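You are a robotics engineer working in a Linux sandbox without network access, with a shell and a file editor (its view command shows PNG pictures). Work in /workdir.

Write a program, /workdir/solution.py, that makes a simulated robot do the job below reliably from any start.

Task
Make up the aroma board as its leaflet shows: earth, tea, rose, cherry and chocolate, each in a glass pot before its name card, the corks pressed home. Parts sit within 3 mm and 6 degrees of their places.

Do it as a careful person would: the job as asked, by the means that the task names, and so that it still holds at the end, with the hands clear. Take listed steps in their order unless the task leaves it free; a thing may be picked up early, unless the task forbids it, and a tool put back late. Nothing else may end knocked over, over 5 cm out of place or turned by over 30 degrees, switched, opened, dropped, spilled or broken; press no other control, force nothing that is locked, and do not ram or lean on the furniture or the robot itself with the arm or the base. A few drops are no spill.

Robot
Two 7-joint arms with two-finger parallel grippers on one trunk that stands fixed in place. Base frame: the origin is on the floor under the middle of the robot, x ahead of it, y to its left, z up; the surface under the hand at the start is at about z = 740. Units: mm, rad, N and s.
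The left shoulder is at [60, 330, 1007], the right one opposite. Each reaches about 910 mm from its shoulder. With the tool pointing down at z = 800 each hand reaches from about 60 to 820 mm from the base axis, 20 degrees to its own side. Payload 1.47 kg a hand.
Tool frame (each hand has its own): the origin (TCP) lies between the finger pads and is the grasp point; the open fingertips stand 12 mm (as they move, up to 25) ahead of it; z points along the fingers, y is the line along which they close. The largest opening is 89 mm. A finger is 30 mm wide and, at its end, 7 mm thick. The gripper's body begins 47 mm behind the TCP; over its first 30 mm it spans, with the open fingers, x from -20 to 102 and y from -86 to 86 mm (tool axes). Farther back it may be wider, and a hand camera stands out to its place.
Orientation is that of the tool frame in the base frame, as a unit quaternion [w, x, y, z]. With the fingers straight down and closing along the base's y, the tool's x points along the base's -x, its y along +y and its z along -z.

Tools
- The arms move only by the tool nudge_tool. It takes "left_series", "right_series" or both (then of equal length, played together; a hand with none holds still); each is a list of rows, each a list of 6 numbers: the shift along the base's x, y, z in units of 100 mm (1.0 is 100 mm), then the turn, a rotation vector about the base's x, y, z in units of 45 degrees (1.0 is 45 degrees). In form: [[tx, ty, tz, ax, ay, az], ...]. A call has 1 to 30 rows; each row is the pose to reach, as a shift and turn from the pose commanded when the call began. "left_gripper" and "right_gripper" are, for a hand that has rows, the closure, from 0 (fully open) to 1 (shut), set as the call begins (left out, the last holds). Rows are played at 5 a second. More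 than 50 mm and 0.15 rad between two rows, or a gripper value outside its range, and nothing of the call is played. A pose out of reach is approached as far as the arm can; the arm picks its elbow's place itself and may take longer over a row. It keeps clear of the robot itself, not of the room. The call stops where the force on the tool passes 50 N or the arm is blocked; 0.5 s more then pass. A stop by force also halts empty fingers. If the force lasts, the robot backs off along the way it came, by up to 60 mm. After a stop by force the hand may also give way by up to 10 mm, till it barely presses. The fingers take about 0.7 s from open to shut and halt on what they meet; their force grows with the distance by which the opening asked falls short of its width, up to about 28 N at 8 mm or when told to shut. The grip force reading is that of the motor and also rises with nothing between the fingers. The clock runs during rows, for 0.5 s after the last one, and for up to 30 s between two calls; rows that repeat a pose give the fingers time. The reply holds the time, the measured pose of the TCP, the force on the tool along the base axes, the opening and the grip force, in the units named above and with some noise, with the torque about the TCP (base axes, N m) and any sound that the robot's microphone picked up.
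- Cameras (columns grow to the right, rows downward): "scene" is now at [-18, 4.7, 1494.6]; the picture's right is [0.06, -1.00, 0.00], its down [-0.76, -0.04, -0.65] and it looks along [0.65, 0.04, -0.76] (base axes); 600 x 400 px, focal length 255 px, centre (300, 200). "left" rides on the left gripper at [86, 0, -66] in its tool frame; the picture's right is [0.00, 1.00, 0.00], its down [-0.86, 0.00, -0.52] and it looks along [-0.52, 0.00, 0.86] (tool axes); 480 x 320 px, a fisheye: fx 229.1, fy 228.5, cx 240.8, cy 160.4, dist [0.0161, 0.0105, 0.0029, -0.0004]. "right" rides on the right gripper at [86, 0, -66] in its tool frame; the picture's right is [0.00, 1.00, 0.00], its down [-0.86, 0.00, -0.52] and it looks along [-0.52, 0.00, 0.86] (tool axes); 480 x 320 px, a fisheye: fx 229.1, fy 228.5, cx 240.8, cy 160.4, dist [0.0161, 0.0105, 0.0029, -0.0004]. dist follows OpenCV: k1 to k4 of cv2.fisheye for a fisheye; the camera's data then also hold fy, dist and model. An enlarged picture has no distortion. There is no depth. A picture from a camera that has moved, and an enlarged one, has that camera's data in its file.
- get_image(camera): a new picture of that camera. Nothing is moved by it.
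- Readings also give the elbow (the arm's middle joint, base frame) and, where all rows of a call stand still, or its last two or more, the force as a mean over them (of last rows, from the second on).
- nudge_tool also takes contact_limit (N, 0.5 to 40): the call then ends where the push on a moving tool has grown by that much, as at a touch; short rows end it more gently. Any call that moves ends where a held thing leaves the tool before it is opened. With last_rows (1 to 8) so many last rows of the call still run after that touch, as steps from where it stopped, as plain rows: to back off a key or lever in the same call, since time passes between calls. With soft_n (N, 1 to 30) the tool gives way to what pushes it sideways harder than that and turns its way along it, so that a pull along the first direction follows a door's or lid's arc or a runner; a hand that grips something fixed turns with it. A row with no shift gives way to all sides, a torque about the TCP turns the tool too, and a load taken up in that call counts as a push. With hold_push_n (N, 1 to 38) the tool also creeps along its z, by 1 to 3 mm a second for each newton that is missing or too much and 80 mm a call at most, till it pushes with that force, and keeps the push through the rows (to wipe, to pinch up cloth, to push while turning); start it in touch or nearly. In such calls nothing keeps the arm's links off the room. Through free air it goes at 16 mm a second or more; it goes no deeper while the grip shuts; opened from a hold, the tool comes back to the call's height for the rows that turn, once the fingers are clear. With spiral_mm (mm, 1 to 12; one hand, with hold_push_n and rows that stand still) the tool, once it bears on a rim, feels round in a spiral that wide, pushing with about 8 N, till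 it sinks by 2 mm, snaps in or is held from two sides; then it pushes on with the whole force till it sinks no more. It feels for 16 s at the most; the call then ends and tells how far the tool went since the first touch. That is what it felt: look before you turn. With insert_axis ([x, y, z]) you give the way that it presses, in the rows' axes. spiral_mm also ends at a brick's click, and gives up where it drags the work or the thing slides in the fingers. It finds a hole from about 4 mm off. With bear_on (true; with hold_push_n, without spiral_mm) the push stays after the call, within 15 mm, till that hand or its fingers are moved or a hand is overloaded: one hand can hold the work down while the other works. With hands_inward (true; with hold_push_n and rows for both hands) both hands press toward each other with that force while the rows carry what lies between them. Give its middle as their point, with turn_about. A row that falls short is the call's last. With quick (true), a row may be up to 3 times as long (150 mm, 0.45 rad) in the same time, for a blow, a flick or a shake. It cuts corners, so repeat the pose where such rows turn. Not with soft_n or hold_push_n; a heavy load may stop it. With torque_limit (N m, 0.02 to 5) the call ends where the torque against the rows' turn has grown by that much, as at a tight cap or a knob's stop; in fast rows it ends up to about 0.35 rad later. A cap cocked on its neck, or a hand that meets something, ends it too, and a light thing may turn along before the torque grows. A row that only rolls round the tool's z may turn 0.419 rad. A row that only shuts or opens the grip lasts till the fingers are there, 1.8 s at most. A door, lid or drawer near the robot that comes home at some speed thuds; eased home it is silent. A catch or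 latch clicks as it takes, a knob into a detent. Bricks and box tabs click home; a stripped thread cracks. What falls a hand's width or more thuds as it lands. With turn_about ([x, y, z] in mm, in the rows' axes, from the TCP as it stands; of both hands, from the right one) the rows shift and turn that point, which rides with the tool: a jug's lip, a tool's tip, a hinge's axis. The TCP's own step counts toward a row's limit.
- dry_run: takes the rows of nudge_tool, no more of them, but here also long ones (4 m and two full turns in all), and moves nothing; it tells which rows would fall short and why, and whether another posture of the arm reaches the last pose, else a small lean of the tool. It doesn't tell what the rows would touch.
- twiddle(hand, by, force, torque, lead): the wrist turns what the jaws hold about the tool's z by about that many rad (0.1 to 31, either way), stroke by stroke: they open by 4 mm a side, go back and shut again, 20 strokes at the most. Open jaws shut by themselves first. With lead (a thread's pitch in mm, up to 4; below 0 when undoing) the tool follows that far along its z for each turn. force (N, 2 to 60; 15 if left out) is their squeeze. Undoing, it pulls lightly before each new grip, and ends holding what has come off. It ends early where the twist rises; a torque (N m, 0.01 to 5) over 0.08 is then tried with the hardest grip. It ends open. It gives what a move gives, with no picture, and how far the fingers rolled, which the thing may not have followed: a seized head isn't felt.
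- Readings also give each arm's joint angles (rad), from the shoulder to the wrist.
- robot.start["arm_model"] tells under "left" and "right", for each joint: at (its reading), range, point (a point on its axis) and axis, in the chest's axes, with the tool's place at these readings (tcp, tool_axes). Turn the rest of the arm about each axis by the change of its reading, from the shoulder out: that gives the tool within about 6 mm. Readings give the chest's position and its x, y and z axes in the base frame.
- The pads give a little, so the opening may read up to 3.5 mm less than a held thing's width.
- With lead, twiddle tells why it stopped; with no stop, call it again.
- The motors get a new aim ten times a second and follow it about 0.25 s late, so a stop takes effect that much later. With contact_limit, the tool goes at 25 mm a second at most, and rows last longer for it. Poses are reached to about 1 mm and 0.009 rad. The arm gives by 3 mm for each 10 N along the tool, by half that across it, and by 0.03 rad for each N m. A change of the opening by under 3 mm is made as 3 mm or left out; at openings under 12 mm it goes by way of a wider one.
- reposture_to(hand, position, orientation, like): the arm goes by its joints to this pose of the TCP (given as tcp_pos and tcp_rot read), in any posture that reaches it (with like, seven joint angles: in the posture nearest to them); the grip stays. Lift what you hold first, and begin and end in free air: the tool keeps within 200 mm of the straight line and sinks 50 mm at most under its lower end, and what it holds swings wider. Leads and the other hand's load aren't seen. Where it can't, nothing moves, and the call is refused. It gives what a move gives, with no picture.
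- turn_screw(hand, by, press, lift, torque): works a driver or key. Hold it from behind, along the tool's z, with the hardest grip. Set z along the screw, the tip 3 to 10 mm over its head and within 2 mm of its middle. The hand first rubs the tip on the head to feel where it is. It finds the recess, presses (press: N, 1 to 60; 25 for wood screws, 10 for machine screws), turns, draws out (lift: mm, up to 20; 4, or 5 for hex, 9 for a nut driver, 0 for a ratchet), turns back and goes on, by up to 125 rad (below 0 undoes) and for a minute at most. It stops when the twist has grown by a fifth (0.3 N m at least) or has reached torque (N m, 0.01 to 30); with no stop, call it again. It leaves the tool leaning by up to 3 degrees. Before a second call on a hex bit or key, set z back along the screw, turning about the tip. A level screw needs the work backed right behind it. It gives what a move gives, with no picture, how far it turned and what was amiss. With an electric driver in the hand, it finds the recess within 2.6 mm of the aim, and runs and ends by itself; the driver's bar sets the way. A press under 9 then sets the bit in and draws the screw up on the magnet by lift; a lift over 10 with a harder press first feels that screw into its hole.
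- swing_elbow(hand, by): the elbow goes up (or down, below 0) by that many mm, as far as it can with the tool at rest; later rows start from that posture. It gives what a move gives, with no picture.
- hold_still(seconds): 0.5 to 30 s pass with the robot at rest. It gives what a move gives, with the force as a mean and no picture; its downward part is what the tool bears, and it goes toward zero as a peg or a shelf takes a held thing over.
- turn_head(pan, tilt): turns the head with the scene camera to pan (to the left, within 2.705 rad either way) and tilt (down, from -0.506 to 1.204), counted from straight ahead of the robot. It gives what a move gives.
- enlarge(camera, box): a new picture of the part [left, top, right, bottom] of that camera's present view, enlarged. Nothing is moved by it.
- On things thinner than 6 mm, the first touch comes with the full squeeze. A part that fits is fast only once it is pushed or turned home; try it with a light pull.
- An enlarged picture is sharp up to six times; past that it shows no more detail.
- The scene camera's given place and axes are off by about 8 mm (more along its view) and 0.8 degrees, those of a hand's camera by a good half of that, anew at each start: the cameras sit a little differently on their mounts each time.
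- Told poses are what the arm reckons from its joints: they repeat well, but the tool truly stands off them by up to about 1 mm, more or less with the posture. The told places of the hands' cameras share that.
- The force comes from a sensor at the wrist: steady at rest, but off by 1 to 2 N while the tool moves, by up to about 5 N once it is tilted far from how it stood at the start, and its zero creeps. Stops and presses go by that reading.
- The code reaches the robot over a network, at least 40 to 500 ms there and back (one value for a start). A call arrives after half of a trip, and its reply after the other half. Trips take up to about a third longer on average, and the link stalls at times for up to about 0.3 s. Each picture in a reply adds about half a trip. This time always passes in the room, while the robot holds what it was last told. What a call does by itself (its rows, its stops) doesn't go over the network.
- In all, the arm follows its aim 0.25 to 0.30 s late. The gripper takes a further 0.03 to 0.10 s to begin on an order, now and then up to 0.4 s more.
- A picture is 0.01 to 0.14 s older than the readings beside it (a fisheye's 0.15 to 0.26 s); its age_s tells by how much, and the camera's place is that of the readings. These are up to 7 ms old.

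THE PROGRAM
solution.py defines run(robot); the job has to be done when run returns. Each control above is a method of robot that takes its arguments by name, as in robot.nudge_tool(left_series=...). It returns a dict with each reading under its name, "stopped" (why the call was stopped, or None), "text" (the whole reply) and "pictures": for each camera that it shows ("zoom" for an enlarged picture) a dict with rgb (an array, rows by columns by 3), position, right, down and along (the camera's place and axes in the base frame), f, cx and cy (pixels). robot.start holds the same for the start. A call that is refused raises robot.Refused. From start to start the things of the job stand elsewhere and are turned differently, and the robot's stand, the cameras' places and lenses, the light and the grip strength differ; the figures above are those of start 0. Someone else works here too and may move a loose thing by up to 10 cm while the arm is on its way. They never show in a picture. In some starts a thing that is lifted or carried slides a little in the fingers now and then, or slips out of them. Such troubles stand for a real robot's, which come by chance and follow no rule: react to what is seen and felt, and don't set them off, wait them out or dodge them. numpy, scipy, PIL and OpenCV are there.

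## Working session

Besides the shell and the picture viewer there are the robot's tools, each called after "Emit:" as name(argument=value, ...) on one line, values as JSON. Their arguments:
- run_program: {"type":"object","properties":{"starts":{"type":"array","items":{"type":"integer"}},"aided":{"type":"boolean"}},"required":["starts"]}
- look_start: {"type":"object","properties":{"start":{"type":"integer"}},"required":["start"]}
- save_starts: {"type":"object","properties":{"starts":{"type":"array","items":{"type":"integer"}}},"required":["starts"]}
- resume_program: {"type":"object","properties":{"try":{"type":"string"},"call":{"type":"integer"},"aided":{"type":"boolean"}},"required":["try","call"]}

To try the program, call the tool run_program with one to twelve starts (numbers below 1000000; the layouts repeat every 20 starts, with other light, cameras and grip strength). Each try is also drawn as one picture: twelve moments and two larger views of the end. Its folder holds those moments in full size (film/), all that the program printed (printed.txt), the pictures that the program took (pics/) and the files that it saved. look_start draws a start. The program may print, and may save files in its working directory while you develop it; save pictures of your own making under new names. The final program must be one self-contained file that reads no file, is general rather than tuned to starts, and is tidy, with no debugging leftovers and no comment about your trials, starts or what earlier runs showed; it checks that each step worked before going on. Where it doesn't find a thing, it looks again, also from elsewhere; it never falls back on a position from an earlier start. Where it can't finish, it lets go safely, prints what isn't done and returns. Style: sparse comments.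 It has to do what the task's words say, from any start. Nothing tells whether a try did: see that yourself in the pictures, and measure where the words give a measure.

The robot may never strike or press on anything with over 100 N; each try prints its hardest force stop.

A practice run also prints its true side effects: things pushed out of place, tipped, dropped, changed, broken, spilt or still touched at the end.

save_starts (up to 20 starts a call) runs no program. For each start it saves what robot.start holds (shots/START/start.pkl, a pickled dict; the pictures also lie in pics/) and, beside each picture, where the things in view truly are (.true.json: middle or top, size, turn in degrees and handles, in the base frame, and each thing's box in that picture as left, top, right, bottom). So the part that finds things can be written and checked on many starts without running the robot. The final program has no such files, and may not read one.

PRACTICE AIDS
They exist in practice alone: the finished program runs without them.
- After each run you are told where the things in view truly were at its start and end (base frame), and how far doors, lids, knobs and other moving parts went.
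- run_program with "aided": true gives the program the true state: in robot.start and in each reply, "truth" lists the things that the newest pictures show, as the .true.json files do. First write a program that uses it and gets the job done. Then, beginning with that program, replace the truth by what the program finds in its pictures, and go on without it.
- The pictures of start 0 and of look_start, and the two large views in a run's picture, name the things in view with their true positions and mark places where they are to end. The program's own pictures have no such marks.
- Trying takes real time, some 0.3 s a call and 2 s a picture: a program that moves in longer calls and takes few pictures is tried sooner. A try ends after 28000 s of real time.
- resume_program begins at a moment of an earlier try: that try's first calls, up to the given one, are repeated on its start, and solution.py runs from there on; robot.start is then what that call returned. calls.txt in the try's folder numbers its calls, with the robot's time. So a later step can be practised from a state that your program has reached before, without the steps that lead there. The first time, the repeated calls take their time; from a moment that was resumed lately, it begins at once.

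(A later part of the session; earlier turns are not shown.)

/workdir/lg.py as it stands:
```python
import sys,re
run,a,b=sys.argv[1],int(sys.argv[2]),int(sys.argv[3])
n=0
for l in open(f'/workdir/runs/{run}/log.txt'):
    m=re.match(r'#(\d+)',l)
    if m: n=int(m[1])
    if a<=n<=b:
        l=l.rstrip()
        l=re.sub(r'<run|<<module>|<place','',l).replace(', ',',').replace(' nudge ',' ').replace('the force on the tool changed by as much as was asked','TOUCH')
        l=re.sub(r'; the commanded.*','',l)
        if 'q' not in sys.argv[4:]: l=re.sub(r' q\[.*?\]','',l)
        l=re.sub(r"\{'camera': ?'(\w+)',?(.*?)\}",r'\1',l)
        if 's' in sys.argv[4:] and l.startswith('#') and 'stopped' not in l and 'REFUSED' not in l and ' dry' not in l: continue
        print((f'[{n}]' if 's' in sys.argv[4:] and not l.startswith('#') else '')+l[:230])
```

```bash
cd /workdir && python lg.py 011_start1 0 700 s | grep -v '^\[[0-9]*\]      ' | grep -v 'TOUCH' | cut -c1-170 | sed -n 1,175p
```

```text
[23]  * calibrate [5.4,1.1,-0.2] [-0.08,-0.24,0.1] board@[609.4,0.4,776.8] rot[0.0,-0.0,0.1] s0.90 q0.00
[44]  * calibrate [-4.3,-1.7,6.3] [-0.23,-0.08,0.32] board@[610.1,0.0,777.8] rot[0.0,-0.0,0.2] s0.92 q0.00
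[49]  * keep_best
[49]  * choose ==== card 0 card:earth@[757.7,0.8,790.3] rot[0.3,-3.1,-0.2] s0.86 q0.91 left cost2.0 aside=False
[52]  * spot card:earth@[753.4,0.1,790.4] rot[0.2,1.5,0.1] s0.98 q0.95 TRUE d[-2.6,0.1,0.4] tilt0 yaw-90.0
[56]  * confirm card:earth@[755.4,0.0,790.3] rot[-0.1,0.3,-0.2] s0.98 q0.95 TRUE d[-0.6,0.0,0.3] tilt0 yaw-90.0
[60]  * fetch cost1.7 width50.0 head-0 load card:earth@[-24.3,-0.0,28.9] rot[-169.1,-0.0,-61.6] s0.98 q0.95
[63]  * find_seat [663.8,143.8,801.4] board@[609.2,-0.4,777.4] rot[0.0,-0.0,0.2] s0.92 q0.00
[63]  * check_load card:earth@[-24.2,0.2,28.7] rot[-168.7,-1.1,-61.9] s0.91 q0.95 TRUE d[-0.2,-0.3,0.3] tilt0 yaw-90.0
[65]  * check_load card:earth@[-24.0,-0.1,28.3] rot[-169.0,-0.3,-61.9] s0.91 q0.95 TRUE d[-1.0,-0.4,0.5] tilt1 yaw-89.0
[70]  * inspect card:earth@[665.7,143.7,801.2] rot[-0.1,1.1,0.2] s0.88 q0.00 off[1.9,-0.1,-0.2] TRUE d[-0.3,-0.3,-0.8] tilt2 yaw-90.0
[70]  * choose ==== card 1 card:tea@[758.1,-159.9,790.3] rot[-1.5,-2.7,-2.2] s0.95 q0.82 right cost4.7 aside=False
[75]  * spot card:tea@[754.4,-159.6,791.3] rot[0.0,1.5,-0.1] s1.00 q0.98 TRUE d[-1.6,0.4,1.3] tilt0 yaw-90.0
[79]  * confirm card:tea@[756.2,-159.8,791.3] rot[0.5,1.3,0.1] s1.00 q0.98 TRUE d[0.2,0.2,1.3] tilt0 yaw-90.0
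[83]  * fetch cost3.9 width50.0 head0 load card:tea@[-21.4,-0.0,30.5] rot[-171.7,-0.0,-54.1] s1.00 q0.98
[86]  * find_seat [665.5,71.9,802.2] board@[610.8,-0.3,778.2] rot[0.0,-0.0,0.2] s0.89 q0.00
[86]  * check_load card:tea@[-24.4,0.6,36.5] rot[172.0,-0.7,52.7] s0.92 q0.98 TRUE d[0.6,-0.0,1.3] tilt2 yaw-90.0
[88]  * check_load card:tea@[-24.6,-0.0,36.5] rot[172.2,-0.0,52.3] s0.89 q0.98 TRUE d[1.2,-0.2,1.0] tilt1 yaw-90.0
[93]  * inspect card:tea@[665.1,71.6,804.1] rot[0.8,1.9,0.0] s0.83 q0.00 off[-0.4,-0.3,1.9] TRUE d[0.1,-0.4,2.1] tilt0 yaw-90.0
[93]  * choose ==== card 2 card:rose@[751.6,159.6,790.2] rot[-0.6,0.4,9.2] s0.69 q0.72 left cost3.5 aside=False
[98]  * spot card:rose@[753.7,160.4,789.9] rot[-0.1,1.1,-0.2] s1.00 q0.97 TRUE d[-2.3,0.4,-0.1] tilt0 yaw-90.0
[102]  * confirm card:rose@[754.9,160.2,789.9] rot[-0.1,1.0,0.1] s1.00 q0.97 TRUE d[-1.1,0.2,-0.1] tilt0 yaw-90.0
[106]  * fetch cost3.2 width50.0 head0 load card:rose@[-19.1,0.0,32.8] rot[-173.9,-0.0,-46.6] s1.00 q0.97
[109]  * find_seat [664.1,0.1,801.7] board@[609.1,-0.1,777.7] rot[0.0,-0.0,0.2] s0.95 q0.00
[109]  * check_load card:rose@[-18.2,0.0,32.9] rot[-174.1,-0.2,-45.7] s0.80 q0.97 TRUE d[-0.7,-0.5,0.5] tilt1 yaw-90.0
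[111]  * check_load card:rose@[-18.6,-0.1,33.2] rot[174.1,0.1,45.5] s0.91 q0.97 TRUE d[-0.2,-0.1,0.3] tilt1 yaw-90.0
[116]  * inspect card:rose@[664.4,-0.6,804.9] rot[-0.8,1.8,0.3] s0.94 q0.00 off[0.3,-0.7,3.2] TRUE d[-0.6,-0.6,2.9] tilt0 yaw-90.0
[116]  * choose ==== card 3 card:cherry@[758.0,-80.4,790.2] rot[-0.8,-3.2,-1.5] s0.76 q0.87 right cost2.8 aside=False
[121]  * spot card:cherry@[754.1,-79.6,791.3] rot[0.0,1.6,0.2] s1.00 q1.01 TRUE d[-1.9,0.4,1.3] tilt0 yaw-90.0
[124]  * confirm card:cherry@[756.2,-79.8,790.4] rot[0.4,1.6,0.2] s1.00 q1.01 TRUE d[0.2,0.2,0.4] tilt0 yaw-90.0
[128]  * fetch cost3.0 width50.0 head0 load card:cherry@[-18.9,0.0,32.9] rot[-173.9,-0.0,-46.6] s1.00 q1.01
[131]  * find_seat [665.3,-72.0,801.9] board@[610.1,-0.2,777.9] rot[0.0,-0.0,0.2] s0.91 q0.00
[131]  * check_load card:cherry@[-18.6,0.2,33.0] rot[174.0,-0.7,45.3] s0.95 q1.01 TRUE d[1.2,-0.1,0.7] tilt2 yaw-90.0
[133]  * check_load card:cherry@[-17.9,0.4,32.7] rot[173.9,-0.3,45.2] s0.95 q1.01 TRUE d[1.3,-0.5,0.8] tilt1 yaw-91.0
[141]  * inspect card:cherry@[665.7,-71.5,802.3] rot[0.1,0.3,0.3] s0.85 q0.00 off[0.4,0.4,0.4] TRUE d[0.7,-0.5,0.3] tilt0 yaw-90.0
[141]  * choose ==== card 4 card:chocolate@[757.1,79.7,790.4] rot[0.2,-3.0,0.1] s0.76 q0.90 left cost3.9 aside=False
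[146]  * spot card:chocolate@[753.1,80.2,791.1] rot[-0.1,1.1,0.4] s1.00 q1.02 TRUE d[-2.9,0.2,1.1] tilt0 yaw-90.0
[149]  * confirm card:chocolate@[755.1,79.9,790.9] rot[-0.1,0.8,0.2] s1.00 q1.02 TRUE d[-0.9,-0.1,0.9] tilt0 yaw-90.0
[153]  * fetch cost4.0 width50.0 head0 load card:chocolate@[-21.9,0.0,31.5] rot[-171.7,-0.0,-54.1] s1.00 q1.02
[156]  * find_seat [664.2,-143.6,801.3] board@[609.0,0.4,777.3] rot[0.0,-0.0,0.1] s1.00 q0.00
[156]  * check_load card:chocolate@[-21.5,-0.2,32.4] rot[-171.9,-0.1,-52.9] s0.87 q1.02 TRUE d[-0.4,0.3,0.7] tilt1 yaw-90.0
[158]  * check_load card:chocolate@[-21.7,-0.2,32.1] rot[-171.8,0.1,-53.4] s0.80 q1.02 TRUE d[-0.7,0.2,0.8] tilt0 yaw-90.0
[163]  * inspect card:chocolate@[663.8,-143.8,802.7] rot[-0.6,1.4,0.2] s0.92 q0.00 off[-0.4,-0.3,1.4] TRUE d[-1.2,-0.8,0.7] tilt0 yaw-90.0
[168]  * keep_best
[168]  * choose ==== pot 0 pot@[547.0,238.2,775.5] rot[0.0,0.0,0.0] s0.92 q0.98 left cost0.2 aside=False
[171]  * spot pot@[545.9,238.7,772.6] rot[0.0,0.0,0.0] s1.00 q1.09 TRUE d[-1.1,0.7,-3.4] tilt0 yaw-78.0
[174]  * confirm pot@[543.7,238.8,773.4] rot[0.0,0.0,0.0] s1.00 q1.09 TRUE d[-3.3,0.8,-2.6] tilt0 yaw-78.0
[178]  * fetch cost0.3 width46.0 head-15 load pot@[-6.4,0.0,24.3] rot[178.5,0.0,23.5] s1.00 q1.09
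[181]  * find_seat [609.5,144.0,787.5] board@[609.5,-0.0,777.5] rot[0.0,-0.0,0.0] s0.83 q0.00
[181]  * check_load pot@[-4.0,0.0,22.5] rot[-178.3,-0.2,-24.3] s0.83 q1.09 TRUE d[-1.2,-0.0,-0.4] tilt0 yaw-78.0
[183]  * check_load pot@[-3.8,-0.2,21.8] rot[-178.0,-0.3,-26.2] s0.95 q1.09 TRUE d[-1.2,0.2,0.3] tilt0 yaw-78.0
[208]  * inspect pot:earth@[608.1,143.8,787.6] rot[-0.4,0.4,0.0] s0.94 q0.00 off[-1.4,-0.2,0.1] TRUE d[-1.9,-0.2,-0.4] tilt0 yaw-77.0
[208]  * choose ==== pot 1 pot@[518.6,309.2,774.0] rot[0.0,0.0,0.0] s0.92 q0.99 left cost0.7 aside=False
[211]  * spot pot@[519.3,308.3,773.0] rot[0.0,0.0,0.0] s1.00 q1.09 TRUE d[-0.7,0.3,-3.0] tilt0 yaw-98.0
[214]  * confirm pot@[517.1,308.0,773.4] rot[0.0,0.0,0.0] s1.00 q1.09 TRUE d[-2.9,-0.0,-2.6] tilt0 yaw-98.0
[218]  * fetch cost0.7 width46.0 head0 load pot@[-6.5,0.0,23.9] rot[178.5,0.0,23.5] s1.00 q1.09
[221]  * find_seat [609.3,72.3,787.5] board@[609.6,0.3,777.5] rot[0.0,-0.0,0.3] s0.79 q0.00
[221]  * check_load pot@[-3.9,-0.1,23.1] rot[-178.7,-0.0,-21.3] s0.82 q1.09 TRUE d[-1.1,-0.5,-0.8] tilt0 yaw-113.0
[223]  * check_load pot@[-4.0,-0.1,22.9] rot[-178.8,-0.2,-20.5] s0.88 q1.09 TRUE d[-0.5,-0.1,-1.0] tilt1 yaw-113.0
[231]  * inspect pot:tea@[609.2,72.2,786.7] rot[-1.2,-0.6,0.3] s0.85 q0.00 off[-0.1,-0.1,-0.9] TRUE d[-0.8,0.2,-1.3] tilt0 yaw-113.0
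[231]  * choose ==== pot 2 pot@[533.1,414.1,766.2] rot[0.0,0.0,0.0] s1.00 q0.72 left cost0.5 aside=False
[234]  * spot pot@[534.2,414.2,765.9] rot[0.0,0.0,0.0] s0.85 q0.97 TRUE d[-0.8,8.2,-5.1] tilt17 yaw168.0
[237]  * confirm pot@[534.9,409.1,765.8] rot[-9.1,6.1,112.3] s0.85 q0.97 TRUE d[-0.1,3.1,-5.2] tilt17 yaw168.0
[243]  * fetch cost1.4 width46.0 head-8 load pot@[-6.8,0.0,25.3] rot[178.5,0.0,23.5] s0.85 q0.97
[246]  * find_seat [609.4,0.3,787.8] board@[609.4,0.3,777.8] rot[0.0,-0.0,0.3] s0.83 q0.00
[246]  * check_load pot@[-4.4,-0.1,20.3] rot[177.9,-0.6,26.4] s0.85 q0.97 TRUE d[-0.4,0.4,-1.3] tilt4 yaw159.0
[248]  * check_load pot@[-4.6,-0.3,20.5] rot[177.8,-1.1,26.7] s0.89 q0.97 TRUE d[-0.0,0.3,-1.4] tilt2 yaw159.0
[253]  * inspect pot:rose@[607.9,-0.2,787.6] rot[-0.3,0.6,0.3] s0.92 q0.00 off[-1.5,-0.5,-0.2] TRUE d[-1.1,-0.2,-0.4] tilt0 yaw158.0
[253]  * choose ==== pot 3 pot@[750.2,359.6,775.6] rot[0.0,0.0,0.0] s0.98 q0.70 left cost0.4 aside=False
[256]  * spot pot@[750.1,358.8,772.9] rot[0.0,0.0,0.0] s1.00 q1.09 TRUE d[-0.9,-0.2,-3.1] tilt0 yaw-170.0
[259]  * confirm pot@[749.1,360.1,773.9] rot[0.0,0.0,0.0] s1.00 q1.09 TRUE d[-1.9,1.1,-2.1] tilt0 yaw-170.0
[263]  * fetch cost0.4 width46.0 head0 load pot@[-9.9,0.0,23.1] rot[175.7,0.0,39.0] s1.00 q1.09
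[266]  * find_seat [609.4,-71.6,787.1] board@[609.2,0.4,777.1] rot[0.0,-0.0,0.2] s0.83 q0.00
[266]  * check_load pot@[-10.0,-0.3,23.5] rot[176.0,-0.1,37.4] s0.85 q1.09 TRUE d[-1.9,0.5,-2.8] tilt0 yaw175.0
[268]  * check_load pot@[-8.6,-0.1,22.7] rot[-176.1,-0.1,-37.0] s0.90 q1.09 TRUE d[-0.8,-0.4,-1.6] tilt1 yaw175.0
[270]  * check_load pot@[-8.3,-0.1,22.5] rot[-176.1,-0.1,-37.3] s0.94 q1.09 TRUE d[-0.6,-0.3,-0.8] tilt1 yaw175.0
[276]  * inspect pot:cherry@[607.7,-71.7,787.3] rot[0.3,1.1,0.2] s0.85 q0.00 off[-1.7,-0.0,0.1] TRUE d[-1.3,0.3,-0.7] tilt0 yaw176.0
[276]  * choose ==== pot 4 pot@[769.3,279.8,774.6] rot[0.0,0.0,0.0] s0.96 q0.58 left cost0.8 aside=False
[279]  * spot pot@[769.8,280.4,773.6] rot[0.0,0.0,0.0] s1.00 q1.08 TRUE d[-0.2,0.4,-2.4] tilt0 yaw55.0
[282]  * confirm pot@[767.6,279.6,774.4] rot[0.0,0.0,0.0] s1.00 q1.08 TRUE d[-2.4,-0.4,-1.6] tilt0 yaw55.0
[286]  * fetch cost0.7 width46.0 head0 load pot@[-9.4,0.0,22.8] rot[175.7,0.0,39.0] s1.00 q1.08
[289]  * find_seat [609.1,-143.8,787.1] board@[608.7,0.2,777.1] rot[0.0,-0.0,0.2] s0.86 q0.00
[289]  * check_load pot@[-9.0,0.1,22.4] rot[-175.7,-0.3,-38.6] s0.79 q1.08 TRUE d[-2.0,1.3,-0.8] tilt0 yaw25.0
[291]  * check_load pot@[-8.8,0.1,21.9] rot[-175.4,-0.3,-40.1] s0.90 q1.08 TRUE d[-2.2,1.0,-0.6] tilt0 yaw25.0
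[335]  * inspect pot:chocolate@[608.4,-143.6,786.9] rot[0.9,-1.2,0.2] s0.96 q0.00 off[-0.7,0.2,-0.1] TRUE d[-0.6,0.4,-1.1] tilt0 yaw25.0
[340]  * keep_best
[340]  * choose ==== aroma 0 aroma:earth@[444.6,-189.0,751.1] rot[0.0,0.0,0.0] s1.00 q0.86 k1.06 left cost1.0 aside=False
[343]  * spot aroma:earth@[442.1,-187.6,751.2] rot[0.0,0.0,0.0] s1.00 q0.91 k1.08 TRUE d[-0.9,0.4,-0.8] tilt136 yaw-111.0
[346]  * confirm aroma:earth@[442.0,-187.8,751.9] rot[0.0,0.0,0.0] s1.00 q0.91 k1.09 TRUE d[-1.0,0.2,-0.1] tilt136 yaw-111.0
[350]  * fetch cost0.9 width26.5 head-60 load aroma:earth@[-0.0,0.0,19.3] rot[180.0,0.0,0.0] s1.00 q0.91 k1.09
[353]  * find_seat [607.9,143.9,777.1] board@[608.7,0.2,777.1] rot[0.0,-0.0,0.2] s0.86 q0.00
[353]  * check_load aroma:earth@[-0.1,0.2,19.1] rot[180.0,-0.0,0.0] s1.00 q0.91 k1.06 TRUE d[-1.6,-0.1,-0.5] tilt136 yaw-66.0
[355]  * check_load aroma:earth@[0.2,0.0,18.9] rot[-180.0,0.0,-0.0] s1.00 q0.91 k1.06 TRUE d[-0.6,0.3,-0.2] tilt136 yaw-66.0
[361]  * inspect aroma:earth@[604.4,138.5,777.2] rot[0.0,-0.0,0.2] s1.00 q0.88 k1.09 off[-4.0,-5.6,0.2] TRUE d[-0.6,-0.5,-1.8] tilt137 yaw-26.0
[361]  * choose ==== aroma 1 aroma:tea@[442.7,24.6,751.1] rot[0.0,0.0,0.0] s1.00 q0.90 k1.12 left cost1.2 aside=False
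[364]  * spot aroma:tea@[443.6,26.2,751.2] rot[0.0,0.0,0.0] s1.00 q0.97 k1.08 TRUE d[-1.4,1.2,1.2] tilt0 yaw97.0
[367]  * confirm aroma:tea@[444.1,25.6,747.8] rot[0.0,0.0,0.0] s1.00 q0.97 k1.11 TRUE d[-0.9,0.6,-2.2] tilt0 yaw97.0
[372]  * fetch cost3.1 width26.8 head-90 load aroma:tea@[-0.0,0.0,20.9] rot[180.0,0.0,0.0] s1.00 q0.97 k1.11
[375]  * find_seat [608.8,72.6,777.1] board@[608.7,0.2,777.1] rot[0.0,-0.0,0.2] s0.86 q0.00
[375]  * check_load aroma:tea@[1.1,0.1,20.7] rot[180.0,-0.0,-0.0] s1.00 q0.97 k1.08 TRUE d[0.0,-0.7,-2.1] tilt0 yaw172.0
[377]  * check_load aroma:tea@[1.0,0.0,20.4] rot[180.0,-0.0,0.0] s1.00 q0.97 k1.07 TRUE d[0.5,-0.3,-2.4] tilt0 yaw172.0
[386]  * inspect aroma:tea@[606.7,72.9,777.2] rot[0.0,-0.0,0.2] s1.00 q0.93 k1.08 off[-1.8,0.7,0.1] TRUE d[-1.3,-0.1,0.2] tilt0 yaw162.0
[386]  * choose ==== aroma 2 aroma:rose@[453.7,72.4,751.1] rot[0.0,0.0,0.0] s1.00 q0.74 k1.06 left cost1.0 aside=False
[389]  * spot aroma:rose@[454.3,71.0,751.1] rot[0.0,0.0,0.0] s1.00 q0.82 k0.99 TRUE d[-0.7,0.0,-1.9] tilt0 yaw-168.0
[392]  * confirm aroma:rose@[454.0,71.2,754.4] rot[0.0,0.0,0.0] s1.00 q0.82 k0.99 TRUE d[-1.0,0.2,1.4] tilt0 yaw-168.0
#395 t567.2 l set_opening<grip<fetch [453.9,70.8,773.7] e[-0.1,-0.4,0.4] F[-0.1,0.0,0.0] w22.3/0.7 stopped in row 3 (left hand): the held thing left the tool
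[397]  * fetch cost1.0 width24.5 head0 load aroma:rose@[0.1,0.0,19.4] rot[180.0,0.0,0.0] s1.00 q0.82 k0.99
[400]  * find_seat [608.0,0.5,777.1] board@[608.7,0.2,777.1] rot[0.0,-0.0,0.2] s0.86 q0.00
[400]  * check_load aroma:rose@[-0.2,-0.7,19.2] rot[-180.0,-0.0,-0.0] s0.94 q0.82 k1.02 TRUE d[-0.8,0.3,1.0] tilt0 yaw177.0
[402]  * check_load aroma:rose@[1.6,-0.9,19.6] rot[-180.0,-0.0,0.0] s1.00 q0.82 k0.98 TRUE d[0.5,1.1,0.1] tilt43 yaw-179.0
[404]  * check_load aroma:rose@[1.7,-0.6,19.6] rot[-180.0,-0.0,0.0] s0.94 q0.82 k0.98 TRUE d[-0.1,1.1,0.1] tilt43 yaw-179.0
[410]  * inspect aroma:rose@[612.1,-0.5,777.1] rot[0.0,-0.0,0.2] s0.97 q0.53 k1.00 off[3.4,-0.6,0.0] TRUE d[-3.9,0.5,-0.9] tilt84 yaw104.0
[410]  * choose ==== aroma 3 aroma:cherry@[483.3,-223.5,760.9] rot[0.0,0.0,0.0] s1.00 q0.73 k0.96 right cost0.7 aside=False
[415]  * spot aroma:cherry@[484.4,-224.2,761.0] rot[0.0,0.0,0.0] s1.00 q0.95 k0.94 TRUE d[0.4,-0.2,-0.0] tilt0 yaw-155.0
[418]  * confirm aroma:cherry@[484.5,-224.1,761.5] rot[0.0,0.0,0.0] s1.00 q0.95 k0.95 TRUE d[0.5,-0.1,0.5] tilt0 yaw-155.0
[423]  * fetch cost0.2 width22.5 head15 load aroma:cherry@[0.2,0.0,19.2] rot[180.0,0.0,0.0] s1.00 q0.95 k0.95
[426]  * find_seat [609.8,-72.4,777.1] board@[608.7,0.2,777.1] rot[0.0,-0.0,0.2] s0.86 q0.00
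[426]  * check_load aroma:cherry@[0.8,0.6,19.3] rot[180.0,-0.0,-0.0] s0.97 q0.95 k0.97 TRUE d[0.9,0.2,0.6] tilt0 yaw-155.0
[428]  * check_load aroma:cherry@[0.7,0.6,19.4] rot[180.0,-0.0,-0.0] s1.00 q0.95 k0.98 TRUE d[1.2,-0.7,0.6] tilt0 yaw-155.0
[437]  * inspect aroma:cherry@[609.1,-72.5,777.0] rot[0.0,-0.0,0.2] s1.00 q0.96 k0.97 off[0.2,-0.6,-0.1] TRUE d[1.1,-0.5,-1.0] tilt0 yaw-162.0
[437]  * choose ==== aroma 4 aroma:chocolate@[450.7,253.7,751.0] rot[0.0,0.0,0.0] s0.97 q0.75 k1.01 right cost2.5 aside=False
[440]  * spot aroma:chocolate@[456.2,256.2,751.1] rot[0.0,0.0,0.0] s1.00 q0.64 k0.99 TRUE d[0.2,0.2,2.1] tilt0 yaw83.0
[443]  * confirm aroma:chocolate@[456.3,255.6,750.8] rot[0.0,0.0,0.0] s1.00 q0.64 k1.00 TRUE d[0.3,-0.4,1.8] tilt0 yaw83.0
[448]  * fetch cost3.0 width23.6 head0 load aroma:chocolate@[-6.2,0.0,21.2] rot[177.3,0.0,31.3] s1.00 q0.64 k1.00
[451]  * find_seat [610.3,-144.1,777.1] board@[608.7,0.2,777.1] rot[0.0,-0.0,0.2] s0.86 q0.00
[451]  * check_load aroma:chocolate@[-6.7,0.7,21.2] rot[177.3,-0.0,31.3] s0.85 q0.64 k0.97 TRUE d[0.0,-1.2,1.3] tilt0 yaw98.0
[453]  * check_load aroma:chocolate@[-7.4,0.8,21.2] rot[177.3,-0.0,31.3] s0.85 q0.64 k0.97 TRUE d[-0.3,-1.4,0.6] tilt0 yaw98.0
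[462]  * inspect aroma:chocolate@[608.8,-141.3,777.2] rot[0.0,-0.0,0.2] s0.97 q0.36 k1.06 off[-0.4,2.5,0.1] TRUE d[0.8,0.7,1.2] tilt180 yaw-71.0
[467]  * keep_best
[467]  * choose ==== cork 0 cork@[638.5,-353.2,761.2] rot[0.0,0.0,0.0] s1.00 q0.95 right cost0.8 aside=False
[470]  * spot cork@[637.5,-352.8,760.0] rot[0.0,0.0,0.0] s1.00 q1.08
[473]  * confirm cork@[637.4,-353.0,760.2] rot[0.0,0.0,0.0] s1.00 q1.08
[477]  * fetch cost0.8 width47.0 head0 load cork@[-0.1,0.0,24.5] rot[177.3,0.0,31.3] s1.00 q1.08
[480]  * find_seat [610.6,143.9,815.1] board@[608.7,0.2,777.1] rot[0.0,-0.0,0.2] s0.86 q0.00
[480]  * check_load cork@[0.6,0.4,24.0] rot[-176.9,-0.6,-32.5] s0.93 q1.08
[482]  * check_load cork@[-0.1,0.6,24.3] rot[-176.8,-0.6,-33.3] s0.93 q1.08
[490]  * inspect cork:earth@[611.0,143.9,815.8] rot[-0.3,0.0,0.2] s0.96 q0.00 off[2.7,-0.2,0.7]
[505]  * press True
[505]  * choose ==== cork 1 cork@[763.1,-265.8,759.7] rot[0.0,0.0,0.0] s0.94 q0.88 right cost0.5 aside=False
[508]  * spot cork@[762.5,-266.9,760.2] rot[0.0,0.0,0.0] s1.00 q1.08
[511]  * confirm cork@[762.2,-266.5,760.0] rot[0.0,0.0,0.0] s1.00 q1.08
[515]  * fetch cost0.5 width47.0 head0 load cork@[-0.5,0.0,24.6] rot[177.3,0.0,31.3] s1.00 q1.08
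[518]  * find_seat [611.3,72.1,815.1] board@[608.7,0.2,777.1] rot[0.0,-0.0,0.2] s0.86 q0.00
[518]  * check_load cork@[0.3,0.5,23.8] rot[-177.0,-0.4,-32.3] s0.90 q1.08
[520]  * check_load cork@[-0.2,0.6,24.7] rot[-176.9,-0.8,-32.5] s0.92 q1.08
[525]  * inspect cork:tea@[611.8,72.7,816.0] rot[0.2,-0.4,0.2] s1.00 q0.00 off[3.2,0.6,0.9]
[541]  * press True
[541]  * choose ==== cork 2 cork@[633.2,-255.6,761.5] rot[0.0,0.0,0.0] s1.00 q1.00 right cost0.2 aside=False
[544]  * spot cork@[629.5,-254.6,759.9] rot[0.0,0.0,0.0] s1.00 q1.09
[547]  * confirm cork@[629.1,-255.1,759.9] rot[0.0,0.0,0.0] s1.00 q1.09
[551]  * fetch cost0.2 width47.0 head0 load cork@[0.1,0.0,24.6] rot[179.3,0.0,15.7] s1.00 q1.09
[554]  * find_seat [611.8,-0.3,815.1] board@[608.7,0.2,777.1] rot[0.0,-0.0,0.2] s0.86 q0.00
[554]  * check_load cork@[0.3,0.5,24.3] rot[179.1,-0.0,17.7] s0.90 q1.09
[556]  * check_load cork@[0.1,0.7,24.4] rot[179.1,-0.2,17.8] s0.89 q1.09
[561]  * inspect cork:rose@[611.4,0.1,815.1] rot[0.1,0.7,0.2] s0.91 q0.00 off[2.7,-0.1,0.0]
[572]  * press True
[572]  * choose ==== cork 3 cork@[543.9,-286.2,760.4] rot[0.0,0.0,0.0] s1.00 q1.01 right cost0.2 aside=False
[575]  * spot cork@[544.8,-285.7,759.8] rot[0.0,0.0,0.0] s1.00 q1.09 TRUE d[0.8,0.3,-2.2] tilt0 yaw22.0
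[578]  * confirm cork@[544.4,-285.9,759.9] rot[0.0,0.0,0.0] s1.00 q1.09 TRUE d[0.4,0.1,-2.1] tilt0 yaw22.0
[582]  * fetch cost0.2 width47.0 head0 load cork@[-0.3,0.0,24.5] rot[179.3,0.0,15.7] s1.00 q1.09
[585]  * find_seat [610.2,-72.0,815.1] board@[608.7,0.2,777.1] rot[0.0,-0.0,0.2] s0.86 q0.00
[585]  * check_load cork@[-0.4,0.7,24.0] rot[179.0,-0.1,18.4] s0.87 q1.09 TRUE d[0.4,-0.7,-2.1] tilt0 yaw37.0
[587]  * check_load cork@[-0.5,0.7,24.1] rot[179.1,-0.1,17.8] s0.92 q1.09 TRUE d[0.3,-0.4,-1.5] tilt2 yaw37.0
[592]  * inspect cork:cherry@[610.1,-71.4,815.7] rot[-0.0,0.6,0.2] s0.92 q0.00 off[1.2,0.4,0.6] TRUE d[0.1,-0.4,-1.3] tilt0 yaw37.0
[600]  * press True
[600]  * choose ==== cork 4 cork@[542.0,-371.2,759.6] rot[0.0,0.0,0.0] s0.96 q0.88 right cost0.2 aside=False
[603]  * spot cork@[541.7,-370.1,759.8] rot[0.0,0.0,0.0] s1.00 q1.07
[606]  * confirm cork@[541.1,-370.7,759.6] rot[0.0,0.0,0.0] s1.00 q1.07
[610]  * fetch cost0.2 width47.0 head0 load cork@[0.1,0.0,24.7] rot[179.3,0.0,15.7] s1.00 q1.07
#612 t858.9 r move<travel<deliver [546.2,-282.5,857.4] e[-12.3,-125.0,-3.9] F[-0.4,-0.4,0.3] w43.6/0.1 stopped in row 6 (right hand): the held thing left the tool
[612]!! chocolate cork: stopped in row 6 (right hand): the held thing left the tool
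[614]  * choose ==== cork 4 none
[619]  * keep_best
[619]  * choose ==== cork 4 cork@[546.1,-339.8,761.1] rot[0.0,0.0,0.0] s1.00 q1.01 right cost0.2 aside=False
[622]  * spot cork@[545.3,-338.9,760.6] rot[0.0,0.0,0.0] s1.00 q1.08
```

```bash
cd /workdir && python lg.py 011_start1 183 208 | cut -c1-170; python lg.py 011_start1 291 335 | cut -c1-170 | grep -v settle; python lg.py 011_start1 474 506 | cut -c1-170; python lg.py 011_start1 622 700 | cut -c1-190
```

```text
#183 pic left look<hover<insert<deliver
  * check_load pot@[-3.8,-0.2,21.8] rot[-178.0,-0.3,-26.2] s0.95 q1.09 TRUE d[-1.2,0.2,0.3] tilt0 yaw-78.0
#184 t280.7 l move<settle<insert<deliver [606.7,144.8,828.8] e[-0.2,0.3,0.3] F[0.0,0.2,-0.4] w45.7/18.5
#185 t282.0 l feel<insert<deliver [606.8,144.9,823.5] e[-0.1,0.4,18.0] F[-0.4,0.1,-0.4] w45.7/18.9 stopped in row 3 (left hand): TOUCH
#186 t283.2 l move<insert<deliver [606.7,144.7,827.4] e[-0.2,0.2,-0.1] F[-0.5,0.0,-0.6] w45.7/18.7
#187 t284.4 l move<settle<insert<deliver [606.5,145.7,829.1] e[-0.4,0.3,0.6] F[-0.2,0.1,-0.4] w45.7/19.0
#188 t285.6 l move<settle<insert<deliver [606.5,145.7,829.1] e[-0.6,0.5,0.6] F[-0.3,-0.3,-0.8] w45.7/18.7
#189 t286.7 l move<settle<insert<deliver [606.7,144.8,829.0] e[-0.7,-0.3,0.5] F[-0.3,0.2,-0.9] w45.7/18.8
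#190 t287.9 l move<settle<insert<deliver [607.7,146.0,828.6] e[0.2,0.6,0.1] F[0.0,0.3,-0.6] w45.7/18.4
#191 t289.3 l feel<insert<deliver [607.2,145.6,824.3] e[-0.3,0.2,18.8] F[-0.3,0.1,-0.4] w45.7/18.5 stopped in row 3 (left hand): TOUCH
#192 t290.4 l move<insert<deliver [607.3,145.9,828.6] e[-0.2,0.5,0.2] F[-0.4,-0.1,-0.7] w45.7/17.9
#193 t291.7 l move<settle<insert<deliver [606.3,143.8,829.7] e[-0.6,0.2,1.2] F[-0.3,0.1,-0.5] w45.7/18.3
#194 t292.9 l move<settle<insert<deliver [607.4,143.7,829.2] e[0.1,0.2,0.7] F[-0.5,0.0,-0.7] w45.7/18.7
#195 t294.0 l move<settle<insert<deliver [606.4,143.7,829.0] e[-0.6,0.3,0.5] F[-0.2,0.1,-0.7] w45.7/18.9
#196 t295.2 l move<settle<insert<deliver [606.4,143.7,829.0] e[-0.8,0.3,0.5] F[-0.2,0.2,-0.7] w45.7/18.6
#197 t296.7 l feel<insert<deliver [606.9,144.0,824.4] e[-0.3,0.6,18.9] F[-1.0,0.3,-0.5] w45.7/18.5 stopped in row 3 (left hand): TOUCH
#198 t297.8 l move<insert<deliver [606.9,143.8,829.0] e[-0.3,0.4,0.6] F[-0.5,0.1,-0.8] w45.7/18.8
#199 t299.0 l move<settle<insert<deliver [608.1,145.2,828.9] e[0.3,0.7,0.4] F[0.0,0.0,-0.7] w45.7/18.4
#200 t300.1 l move<settle<insert<deliver [606.9,144.0,829.6] e[-0.7,-0.1,1.1] F[-0.2,0.2,-0.6] w45.7/18.0
#201 t301.4 l move<settle<insert<deliver [607.9,144.7,829.4] e[-0.3,0.3,0.9] F[-0.3,-0.1,-0.9] w45.7/19.1
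#202 t302.8 l feel<insert<deliver [608.0,145.0,824.9] e[-0.2,0.6,19.4] F[-0.3,0.0,-0.5] w45.7/18.6 stopped in row 3 (left hand): TOUCH
#203 t303.9 l move<insert<deliver [608.1,144.7,829.0] e[-0.1,0.3,-0.0] F[-0.3,0.2,-0.9] w45.7/18.5
#204 t305.1 l move<settle<insert<deliver [605.7,144.3,828.9] e[-0.3,-0.2,0.4] F[0.1,0.3,-0.4] w45.7/18.6
#205 t307.3 l feel<insert<deliver [605.5,144.7,810.8] e[-0.5,0.2,5.3] F[-0.2,0.2,-0.5] w45.7/16.1 stopped in row 6 (left hand): TOUCH
#206 t308.8 l set_opening<deliver [605.8,144.6,811.2] e[-0.2,0.1,0.3] F[-0.4,0.2,-0.1] w54.0/0.1
#207 t310.4 l move<deliver [605.4,144.3,850.5] e[-0.6,-0.2,-0.4] F[-0.2,0.2,-0.3] w54.0/0.1
#208 pic left look<inspect
  * inspect pot:earth@[608.1,143.8,787.6] rot[-0.4,0.4,0.0] s0.94 q0.00 off[-1.4,-0.2,0.1] TRUE d[-1.9,-0.2,-0.4] tilt0 yaw-77.0
  * choose ==== pot 1 pot@[518.6,309.2,774.0] rot[0.0,0.0,0.0] s0.92 q0.99 left cost0.7 aside=False
#291 pic left look<hover<insert<deliver
  * check_load pot@[-8.8,0.1,21.9] rot[-175.4,-0.3,-40.1] s0.90 q1.08 TRUE d[-2.2,1.0,-0.6] tilt0 yaw25.0
#296 t434.6 l feel<insert<deliver [607.3,-142.7,824.9] e[-0.9,0.4,18.3] F[-0.7,0.9,-0.2] w45.4/16.3 stopped in row 3 (left hand): TOUCH
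#297 t435.8 l move<insert<deliver [607.4,-143.0,829.0] e[-0.8,0.1,0.1] F[0.1,0.4,-0.9] w45.4/17.0
#302 t442.1 l feel<insert<deliver [608.2,-141.9,825.3] e[-0.6,-0.2,18.7] F[-0.6,0.5,-0.5] w45.4/16.6 stopped in row 3 (left hand): TOUCH
#303 t443.2 l move<insert<deliver [608.4,-141.6,829.8] e[-0.4,0.1,0.6] F[-0.2,0.3,-0.7] w45.4/16.9
#305 t445.8 l feel<insert<deliver [607.4,-143.5,825.2] e[-0.5,0.3,18.6] F[-0.4,0.9,-0.4] w45.4/16.5 stopped in row 3 (left hand): TOUCH
#306 t447.0 l move<insert<deliver [607.2,-143.7,829.5] e[-0.7,0.1,0.3] F[-0.2,0.1,-1.0] w45.4/16.5
#308 t449.7 l feel<insert<deliver [608.4,-142.9,825.6] e[-0.4,-0.0,19.0] F[-0.4,0.4,-0.6] w45.4/16.6 stopped in row 4 (left hand): TOUCH
#309 t450.8 l move<insert<deliver [608.4,-142.9,829.6] e[-0.4,-0.0,0.1] F[-0.1,0.1,-0.7] w45.4/16.4
#313 t455.7 l feel<insert<deliver [607.7,-142.5,824.3] e[-0.1,0.2,17.7] F[0.0,0.1,-0.5] w45.4/16.4 stopped in row 4 (left hand): TOUCH
#314 t457.0 l move<insert<deliver [607.7,-142.6,828.3] e[-0.1,0.1,0.0] F[0.0,0.2,-0.8] w45.4/16.3
#319 t463.1 l feel<insert<deliver [608.8,-142.3,825.8] e[-0.4,0.0,19.2] F[0.0,0.1,-0.8] w45.4/16.7 stopped in row 3 (left hand): TOUCH
#320 t464.3 l move<insert<deliver [608.6,-142.3,829.9] e[-0.6,0.0,0.1] F[-0.2,0.0,-0.8] w45.4/16.3
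#323 t468.1 l feel<insert<deliver [606.7,-143.2,824.4] e[-0.2,0.9,17.8] F[0.1,0.4,-0.6] w45.4/17.1 stopped in row 3 (left hand): TOUCH
#324 t469.3 l move<insert<deliver [606.1,-143.9,828.3] e[-0.8,0.2,0.0] F[-0.1,0.1,-0.8] w45.4/16.6
#326 t471.8 l feel<insert<deliver [608.4,-143.7,826.2] e[-0.4,0.1,19.6] F[-0.3,0.4,-0.3] w45.4/17.1 stopped in row 3 (left hand): TOUCH
#327 t473.0 l move<insert<deliver [608.5,-143.4,829.9] e[-0.3,0.4,-0.2] F[0.1,0.1,-0.8] w45.4/16.8
#332 t480.0 l feel<insert<deliver [607.0,-142.9,811.1] e[-0.3,-0.7,4.5] F[0.3,0.2,-0.1] w45.4/16.9 stopped in row 6 (left hand): TOUCH
#333 t481.6 l set_opening<deliver [606.7,-141.9,811.0] e[-0.6,0.3,-0.0] F[0.1,0.0,-0.1] w53.6/0.1
#334 t483.2 l move<deliver [606.2,-141.7,851.1] e[-1.1,0.5,0.1] F[0.0,0.1,-0.3] w53.6/0.0
#335 pic left look<inspect
  * inspect pot:chocolate@[608.4,-143.6,786.9] rot[0.9,-1.2,0.2] s0.96 q0.00 off[-0.7,0.2,-0.1] TRUE d[-0.6,0.4,-1.1] tilt0 yaw25.0
#474 t664.9 r move<fetch [629.1,-352.4,821.3] e[-0.4,0.6,-0.1] F[0.1,-0.4,0.3] w60.8/0.0
#475 t667.7 r feel<fetch [629.4,-352.6,783.7] e[-0.1,0.4,0.3] F[0.2,-0.4,-0.1] w60.8/0.0
#476 t669.4 r set_opening<grip<fetch [629.1,-352.6,783.3] e[-0.4,0.4,-0.1] F[0.0,-0.2,0.2] w46.8/18.1
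#477 t670.9 r move<fetch [629.1,-352.7,803.3] e[-0.4,0.3,-0.1] F[0.0,-0.4,-0.2] w46.8/18.4
  * fetch cost0.8 width47.0 head0 load cork@[-0.1,0.0,24.5] rot[177.3,0.0,31.3] s1.00 q1.08
#479 t676.2 r move<travel<deliver [559.5,115.9,859.7] e[-0.2,-0.0,-0.4] F[-0.3,-0.4,0.1] w46.8/17.9
#480 pic right look<deliver
  * find_seat [610.6,143.9,815.1] board@[608.7,0.2,777.1] rot[0.0,-0.0,0.2] s0.86 q0.00
  * check_load cork@[0.6,0.4,24.0] rot[-176.9,-0.6,-32.5] s0.93 q1.08
#481 t678.4 r move<hover<insert<deliver [602.2,139.9,852.9] e[-0.3,0.2,-0.4] F[-0.2,-0.6,-0.2] w46.8/18.1
#482 pic right look<hover<insert<deliver
  * check_load cork@[-0.1,0.6,24.3] rot[-176.8,-0.6,-33.3] s0.93 q1.08
#483 t680.0 r move<settle<insert<deliver [602.4,140.6,850.8] e[-0.3,0.5,0.1] F[0.1,-0.7,0.3] w46.8/18.1
#484 t681.2 r move<settle<insert<deliver [602.4,140.7,850.9] e[-0.5,0.9,0.2] F[0.0,-0.6,0.3] w46.8/18.3
#485 t682.4 r move<settle<insert<deliver [603.0,139.3,850.6] e[-0.1,-0.1,-0.1] F[0.0,-0.8,0.2] w46.8/18.6
#486 t683.6 r move<settle<insert<deliver [603.2,140.5,850.5] e[0.3,0.6,-0.2] F[0.2,-0.7,0.0] w46.8/18.0
#487 t685.5 r feel<insert<deliver [602.8,139.9,838.4] e[-0.1,0.0,4.7] F[0.0,-0.4,0.8] w46.8/17.7 stopped in row 5 (right hand): TOUCH
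#488 t687.0 r set_opening<deliver [602.9,139.9,838.4] e[-0.0,0.0,0.1] F[0.1,-0.4,0.1] w54.7/0.1
#489 t688.6 r move<deliver [602.3,139.9,878.5] e[-0.6,0.0,0.2] F[0.2,-0.7,0.2] w54.7/0.1
#490 pic right look<inspect
  * inspect cork:earth@[611.0,143.9,815.8] rot[-0.3,0.0,0.2] s0.96 q0.00 off[2.7,-0.2,0.7]
#491 t690.2 r move<press [615.3,146.9,874.0] e[-0.5,0.1,-0.4] F[0.1,-0.7,-0.1] w14.4/0.1
#492 t691.4 r move<settle<press [615.9,147.2,862.4] e[0.1,0.4,0.0] F[0.1,-0.5,-0.1] w14.4/0.0
#493 t692.5 r move<settle<press [615.9,147.2,862.2] e[0.2,0.7,-0.2] F[-0.1,-0.5,0.0] w14.4/0.1
#494 t693.7 r move<settle<press [615.8,146.0,862.5] e[0.1,-0.3,0.1] F[0.1,-0.4,0.2] w14.4/0.2
#495 t694.9 r move<settle<press [615.7,147.2,862.2] e[0.1,0.5,-0.2] F[0.0,-0.7,0.0] w14.4/0.1
#496 t696.3 r feel<press [616.0,147.1,857.9] e[0.4,0.4,7.5] F[-0.1,-0.7,0.9] w14.4/0.1 stopped in row 3 (right hand): TOUCH
#497 t697.7 r press [615.6,147.2,857.8] e[0.0,0.5,2.5] F[0.5,-0.9,3.7] w14.4/0.1
#498 t699.1 r press [616.1,147.6,857.8] e[0.2,1.0,5.0] F[-0.9,-1.7,6.2] w14.4/0.0
#499 t700.5 r press [616.2,147.4,857.7] e[0.9,1.4,7.4] F[-0.4,-1.3,8.8] w14.4/0.6
#500 t701.9 r press [616.4,147.6,857.7] e[1.3,1.9,9.9] F[-1.3,-2.0,10.6] w14.4/0.6
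#501 t703.2 r press [616.4,147.5,857.6] e[2.1,2.6,12.3] F[-0.7,-1.5,12.2] w14.4/0.1
#502 t704.6 r press [616.0,147.2,857.6] e[2.1,2.8,14.8] F[0.2,-0.8,15.0] w14.4/0.1
#503 t706.0 r press [616.3,147.4,857.5] e[2.3,3.1,17.2] F[-0.6,-1.4,16.9] w14.4/0.1
#504 t707.4 r press [616.1,147.2,856.5] e[2.4,3.3,18.7] F[-1.3,-1.9,19.2] w14.4/0.6  snap
#505 t710.0 r move<press [615.2,147.4,901.1] e[-0.6,0.6,-0.3] F[0.2,-0.5,0.3] w14.4/0.1
  * press True
  * choose ==== cork 1 cork@[763.1,-265.8,759.7] rot[0.0,0.0,0.0] s0.94 q0.88 right cost0.5 aside=False
#622 pic right look<spot<fetch
  * spot cork@[545.3,-338.9,760.6] rot[0.0,0.0,0.0] s1.00 q1.08
#624 t873.6 r move<travel<fetch [541.1,-339.4,841.9] e[-0.2,-0.5,-0.9] F[0.2,-0.2,0.4] w72.4/0.1
#625 pic right look<confirm<fetch
  * confirm cork@[546.1,-339.3,760.8] rot[0.0,0.0,0.0] s1.00 q1.08
#626 t875.5 r move<fetch [542.4,-339.6,822.7] e[0.3,-0.3,-0.3] F[0.0,-0.1,0.6] w60.5/0.1
#627 t878.3 r feel<fetch [542.0,-339.7,785.2] e[-0.1,-0.4,0.2] F[0.2,-0.5,0.2] w60.5/0.2
#628 t880.3 r set_opening<grip<fetch [542.1,-339.7,785.5] e[0.0,-0.4,0.5] F[0.1,-0.4,0.7] w46.4/18.1
#629 t881.6 r move<fetch [541.8,-339.4,805.3] e[-0.3,-0.1,0.3] F[0.1,-0.3,0.1] w46.4/17.3
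  * fetch cost0.2 width47.0 head0 load cork@[-0.4,0.0,25.0] rot[179.3,0.0,15.7] s1.00 q1.08
#631 t885.0 r move<travel<deliver [604.5,-156.1,862.1] e[0.2,0.2,0.0] F[-0.3,-0.4,0.0] w46.4/17.7
#632 pic right look<deliver
!! chocolate cork: the pot for chocolate is not in its place
#633 t886.4 l recover [519.6,520.0,1059.9] e[-0.4,0.0,-0.1] F[-0.1,0.3,-0.2] w59.8/0.0
#634 t887.6 r recover [604.5,-156.5,886.8] e[0.2,-0.2,-0.5] F[0.1,-0.2,0.0] w46.4/17.6
#636 t889.6 r move<travel<set_aside<put_down [570.8,-108.3,833.2] e[14.6,-7.3,32.5] F[-1.0,-15.3,44.1] w47.9/16.7
!! chocolate cork: the right hand fell short
#637 t891.4 l recover [520.0,520.0,1059.8] e[0.0,0.0,-0.2] F[-0.1,0.3,-0.4] w59.8/0.1
#638 t893.5 r recover [556.1,-101.4,855.0] e[-14.7,6.9,-32.3] F[0.1,-0.4,0.0] w47.5/17.0
#640 t895.7 r move<travel<deliver [592.1,-149.1,836.8] e[-12.2,7.2,-25.3] F[-1.1,0.6,9.7] w46.1/14.7
!! chocolate cork: the right hand fell short
#641 t896.6 l recover [520.4,520.1,1059.3] e[0.4,0.1,-0.7] F[0.2,0.0,-0.3] w59.8/0.0
#642 t898.2 r recover [589.4,-149.5,880.3] e[-2.7,-0.4,-7.0] F[0.2,-0.3,0.1] w46.1/14.8
#644 t900.4 r move<travel<set_aside<put_down [534.0,-121.4,793.4] e[-2.2,-0.4,-7.3] F[0.0,-0.3,0.0] w46.1/14.8
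!! chocolate cork: the right hand fell short
#645 t902.1 l recover [519.7,520.0,1059.7] e[-0.3,0.0,-0.3] F[0.0,0.6,-0.2] w59.8/0.1
#646 t904.3 r recover [533.8,-121.3,887.7] e[-0.2,0.1,0.4] F[0.0,-0.2,0.2] w46.1/14.7
#648 t906.9 r move<travel<deliver [604.3,-155.2,862.3] e[-0.0,1.1,0.2] F[0.0,-0.4,0.2] w46.1/14.3
#649 pic right look<deliver
!! chocolate cork: the pot for chocolate is not in its place
#650 t908.2 l recover [519.6,520.0,1059.6] e[-0.4,0.0,-0.4] F[0.0,0.0,-0.4] w59.8/0.0
#651 t909.6 r recover [603.9,-155.2,887.9] e[-0.4,1.1,0.6] F[0.1,-0.3,-0.1] w46.1/14.6
#653 t911.9 r move<travel<set_aside<put_down [548.1,-98.6,796.3] e[-8.1,2.4,-4.4] F[-0.2,0.2,0.3] w46.1/14.7 stopped in row 5 (right hand): the force on the tool passed its limit at 69 N (th
!! chocolate cork: stopped in row 5 (right hand): the force on the tool passed its limit at 69 N (the readings are from after the stop)
#654 t912.9 l recover [519.4,520.5,1060.0] e[-0.6,0.5,0.0] F[-0.2,0.0,-0.2] w59.8/0.1
#655 t915.1 r recover [548.2,-98.8,887.6] e[0.1,-0.2,0.3] F[0.2,-0.2,0.0] w46.1/14.7
#657 t916.9 r move<travel<deliver [604.6,-156.3,861.9] e[0.3,-0.0,-0.2] F[0.0,-0.2,0.3] w46.1/14.8
#658 pic right look<deliver
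!! chocolate cork: the pot for chocolate is not in its place
#659 t918.2 l recover [519.6,520.4,1060.0] e[-0.4,0.4,0.0] F[0.1,-0.2,-0.3] w59.8/0.2
#660 t919.4 r recover [604.2,-156.4,887.7] e[-0.1,-0.1,0.4] F[0.0,-0.8,-0.1] w46.1/14.4
#661 t920.5 r park [603.8,-156.4,967.5] e[-0.5,-0.1,0.2] F[0.0,-0.3,-0.2] w46.1/14.8
#662 t922.2 r repos reposture<park [518.6,-521.0,1060.0] e[-1.4,-1.0,0.0] F[0.1,-0.3,-0.3] w46.1/14.7
!! Not done: chocolate cork
```

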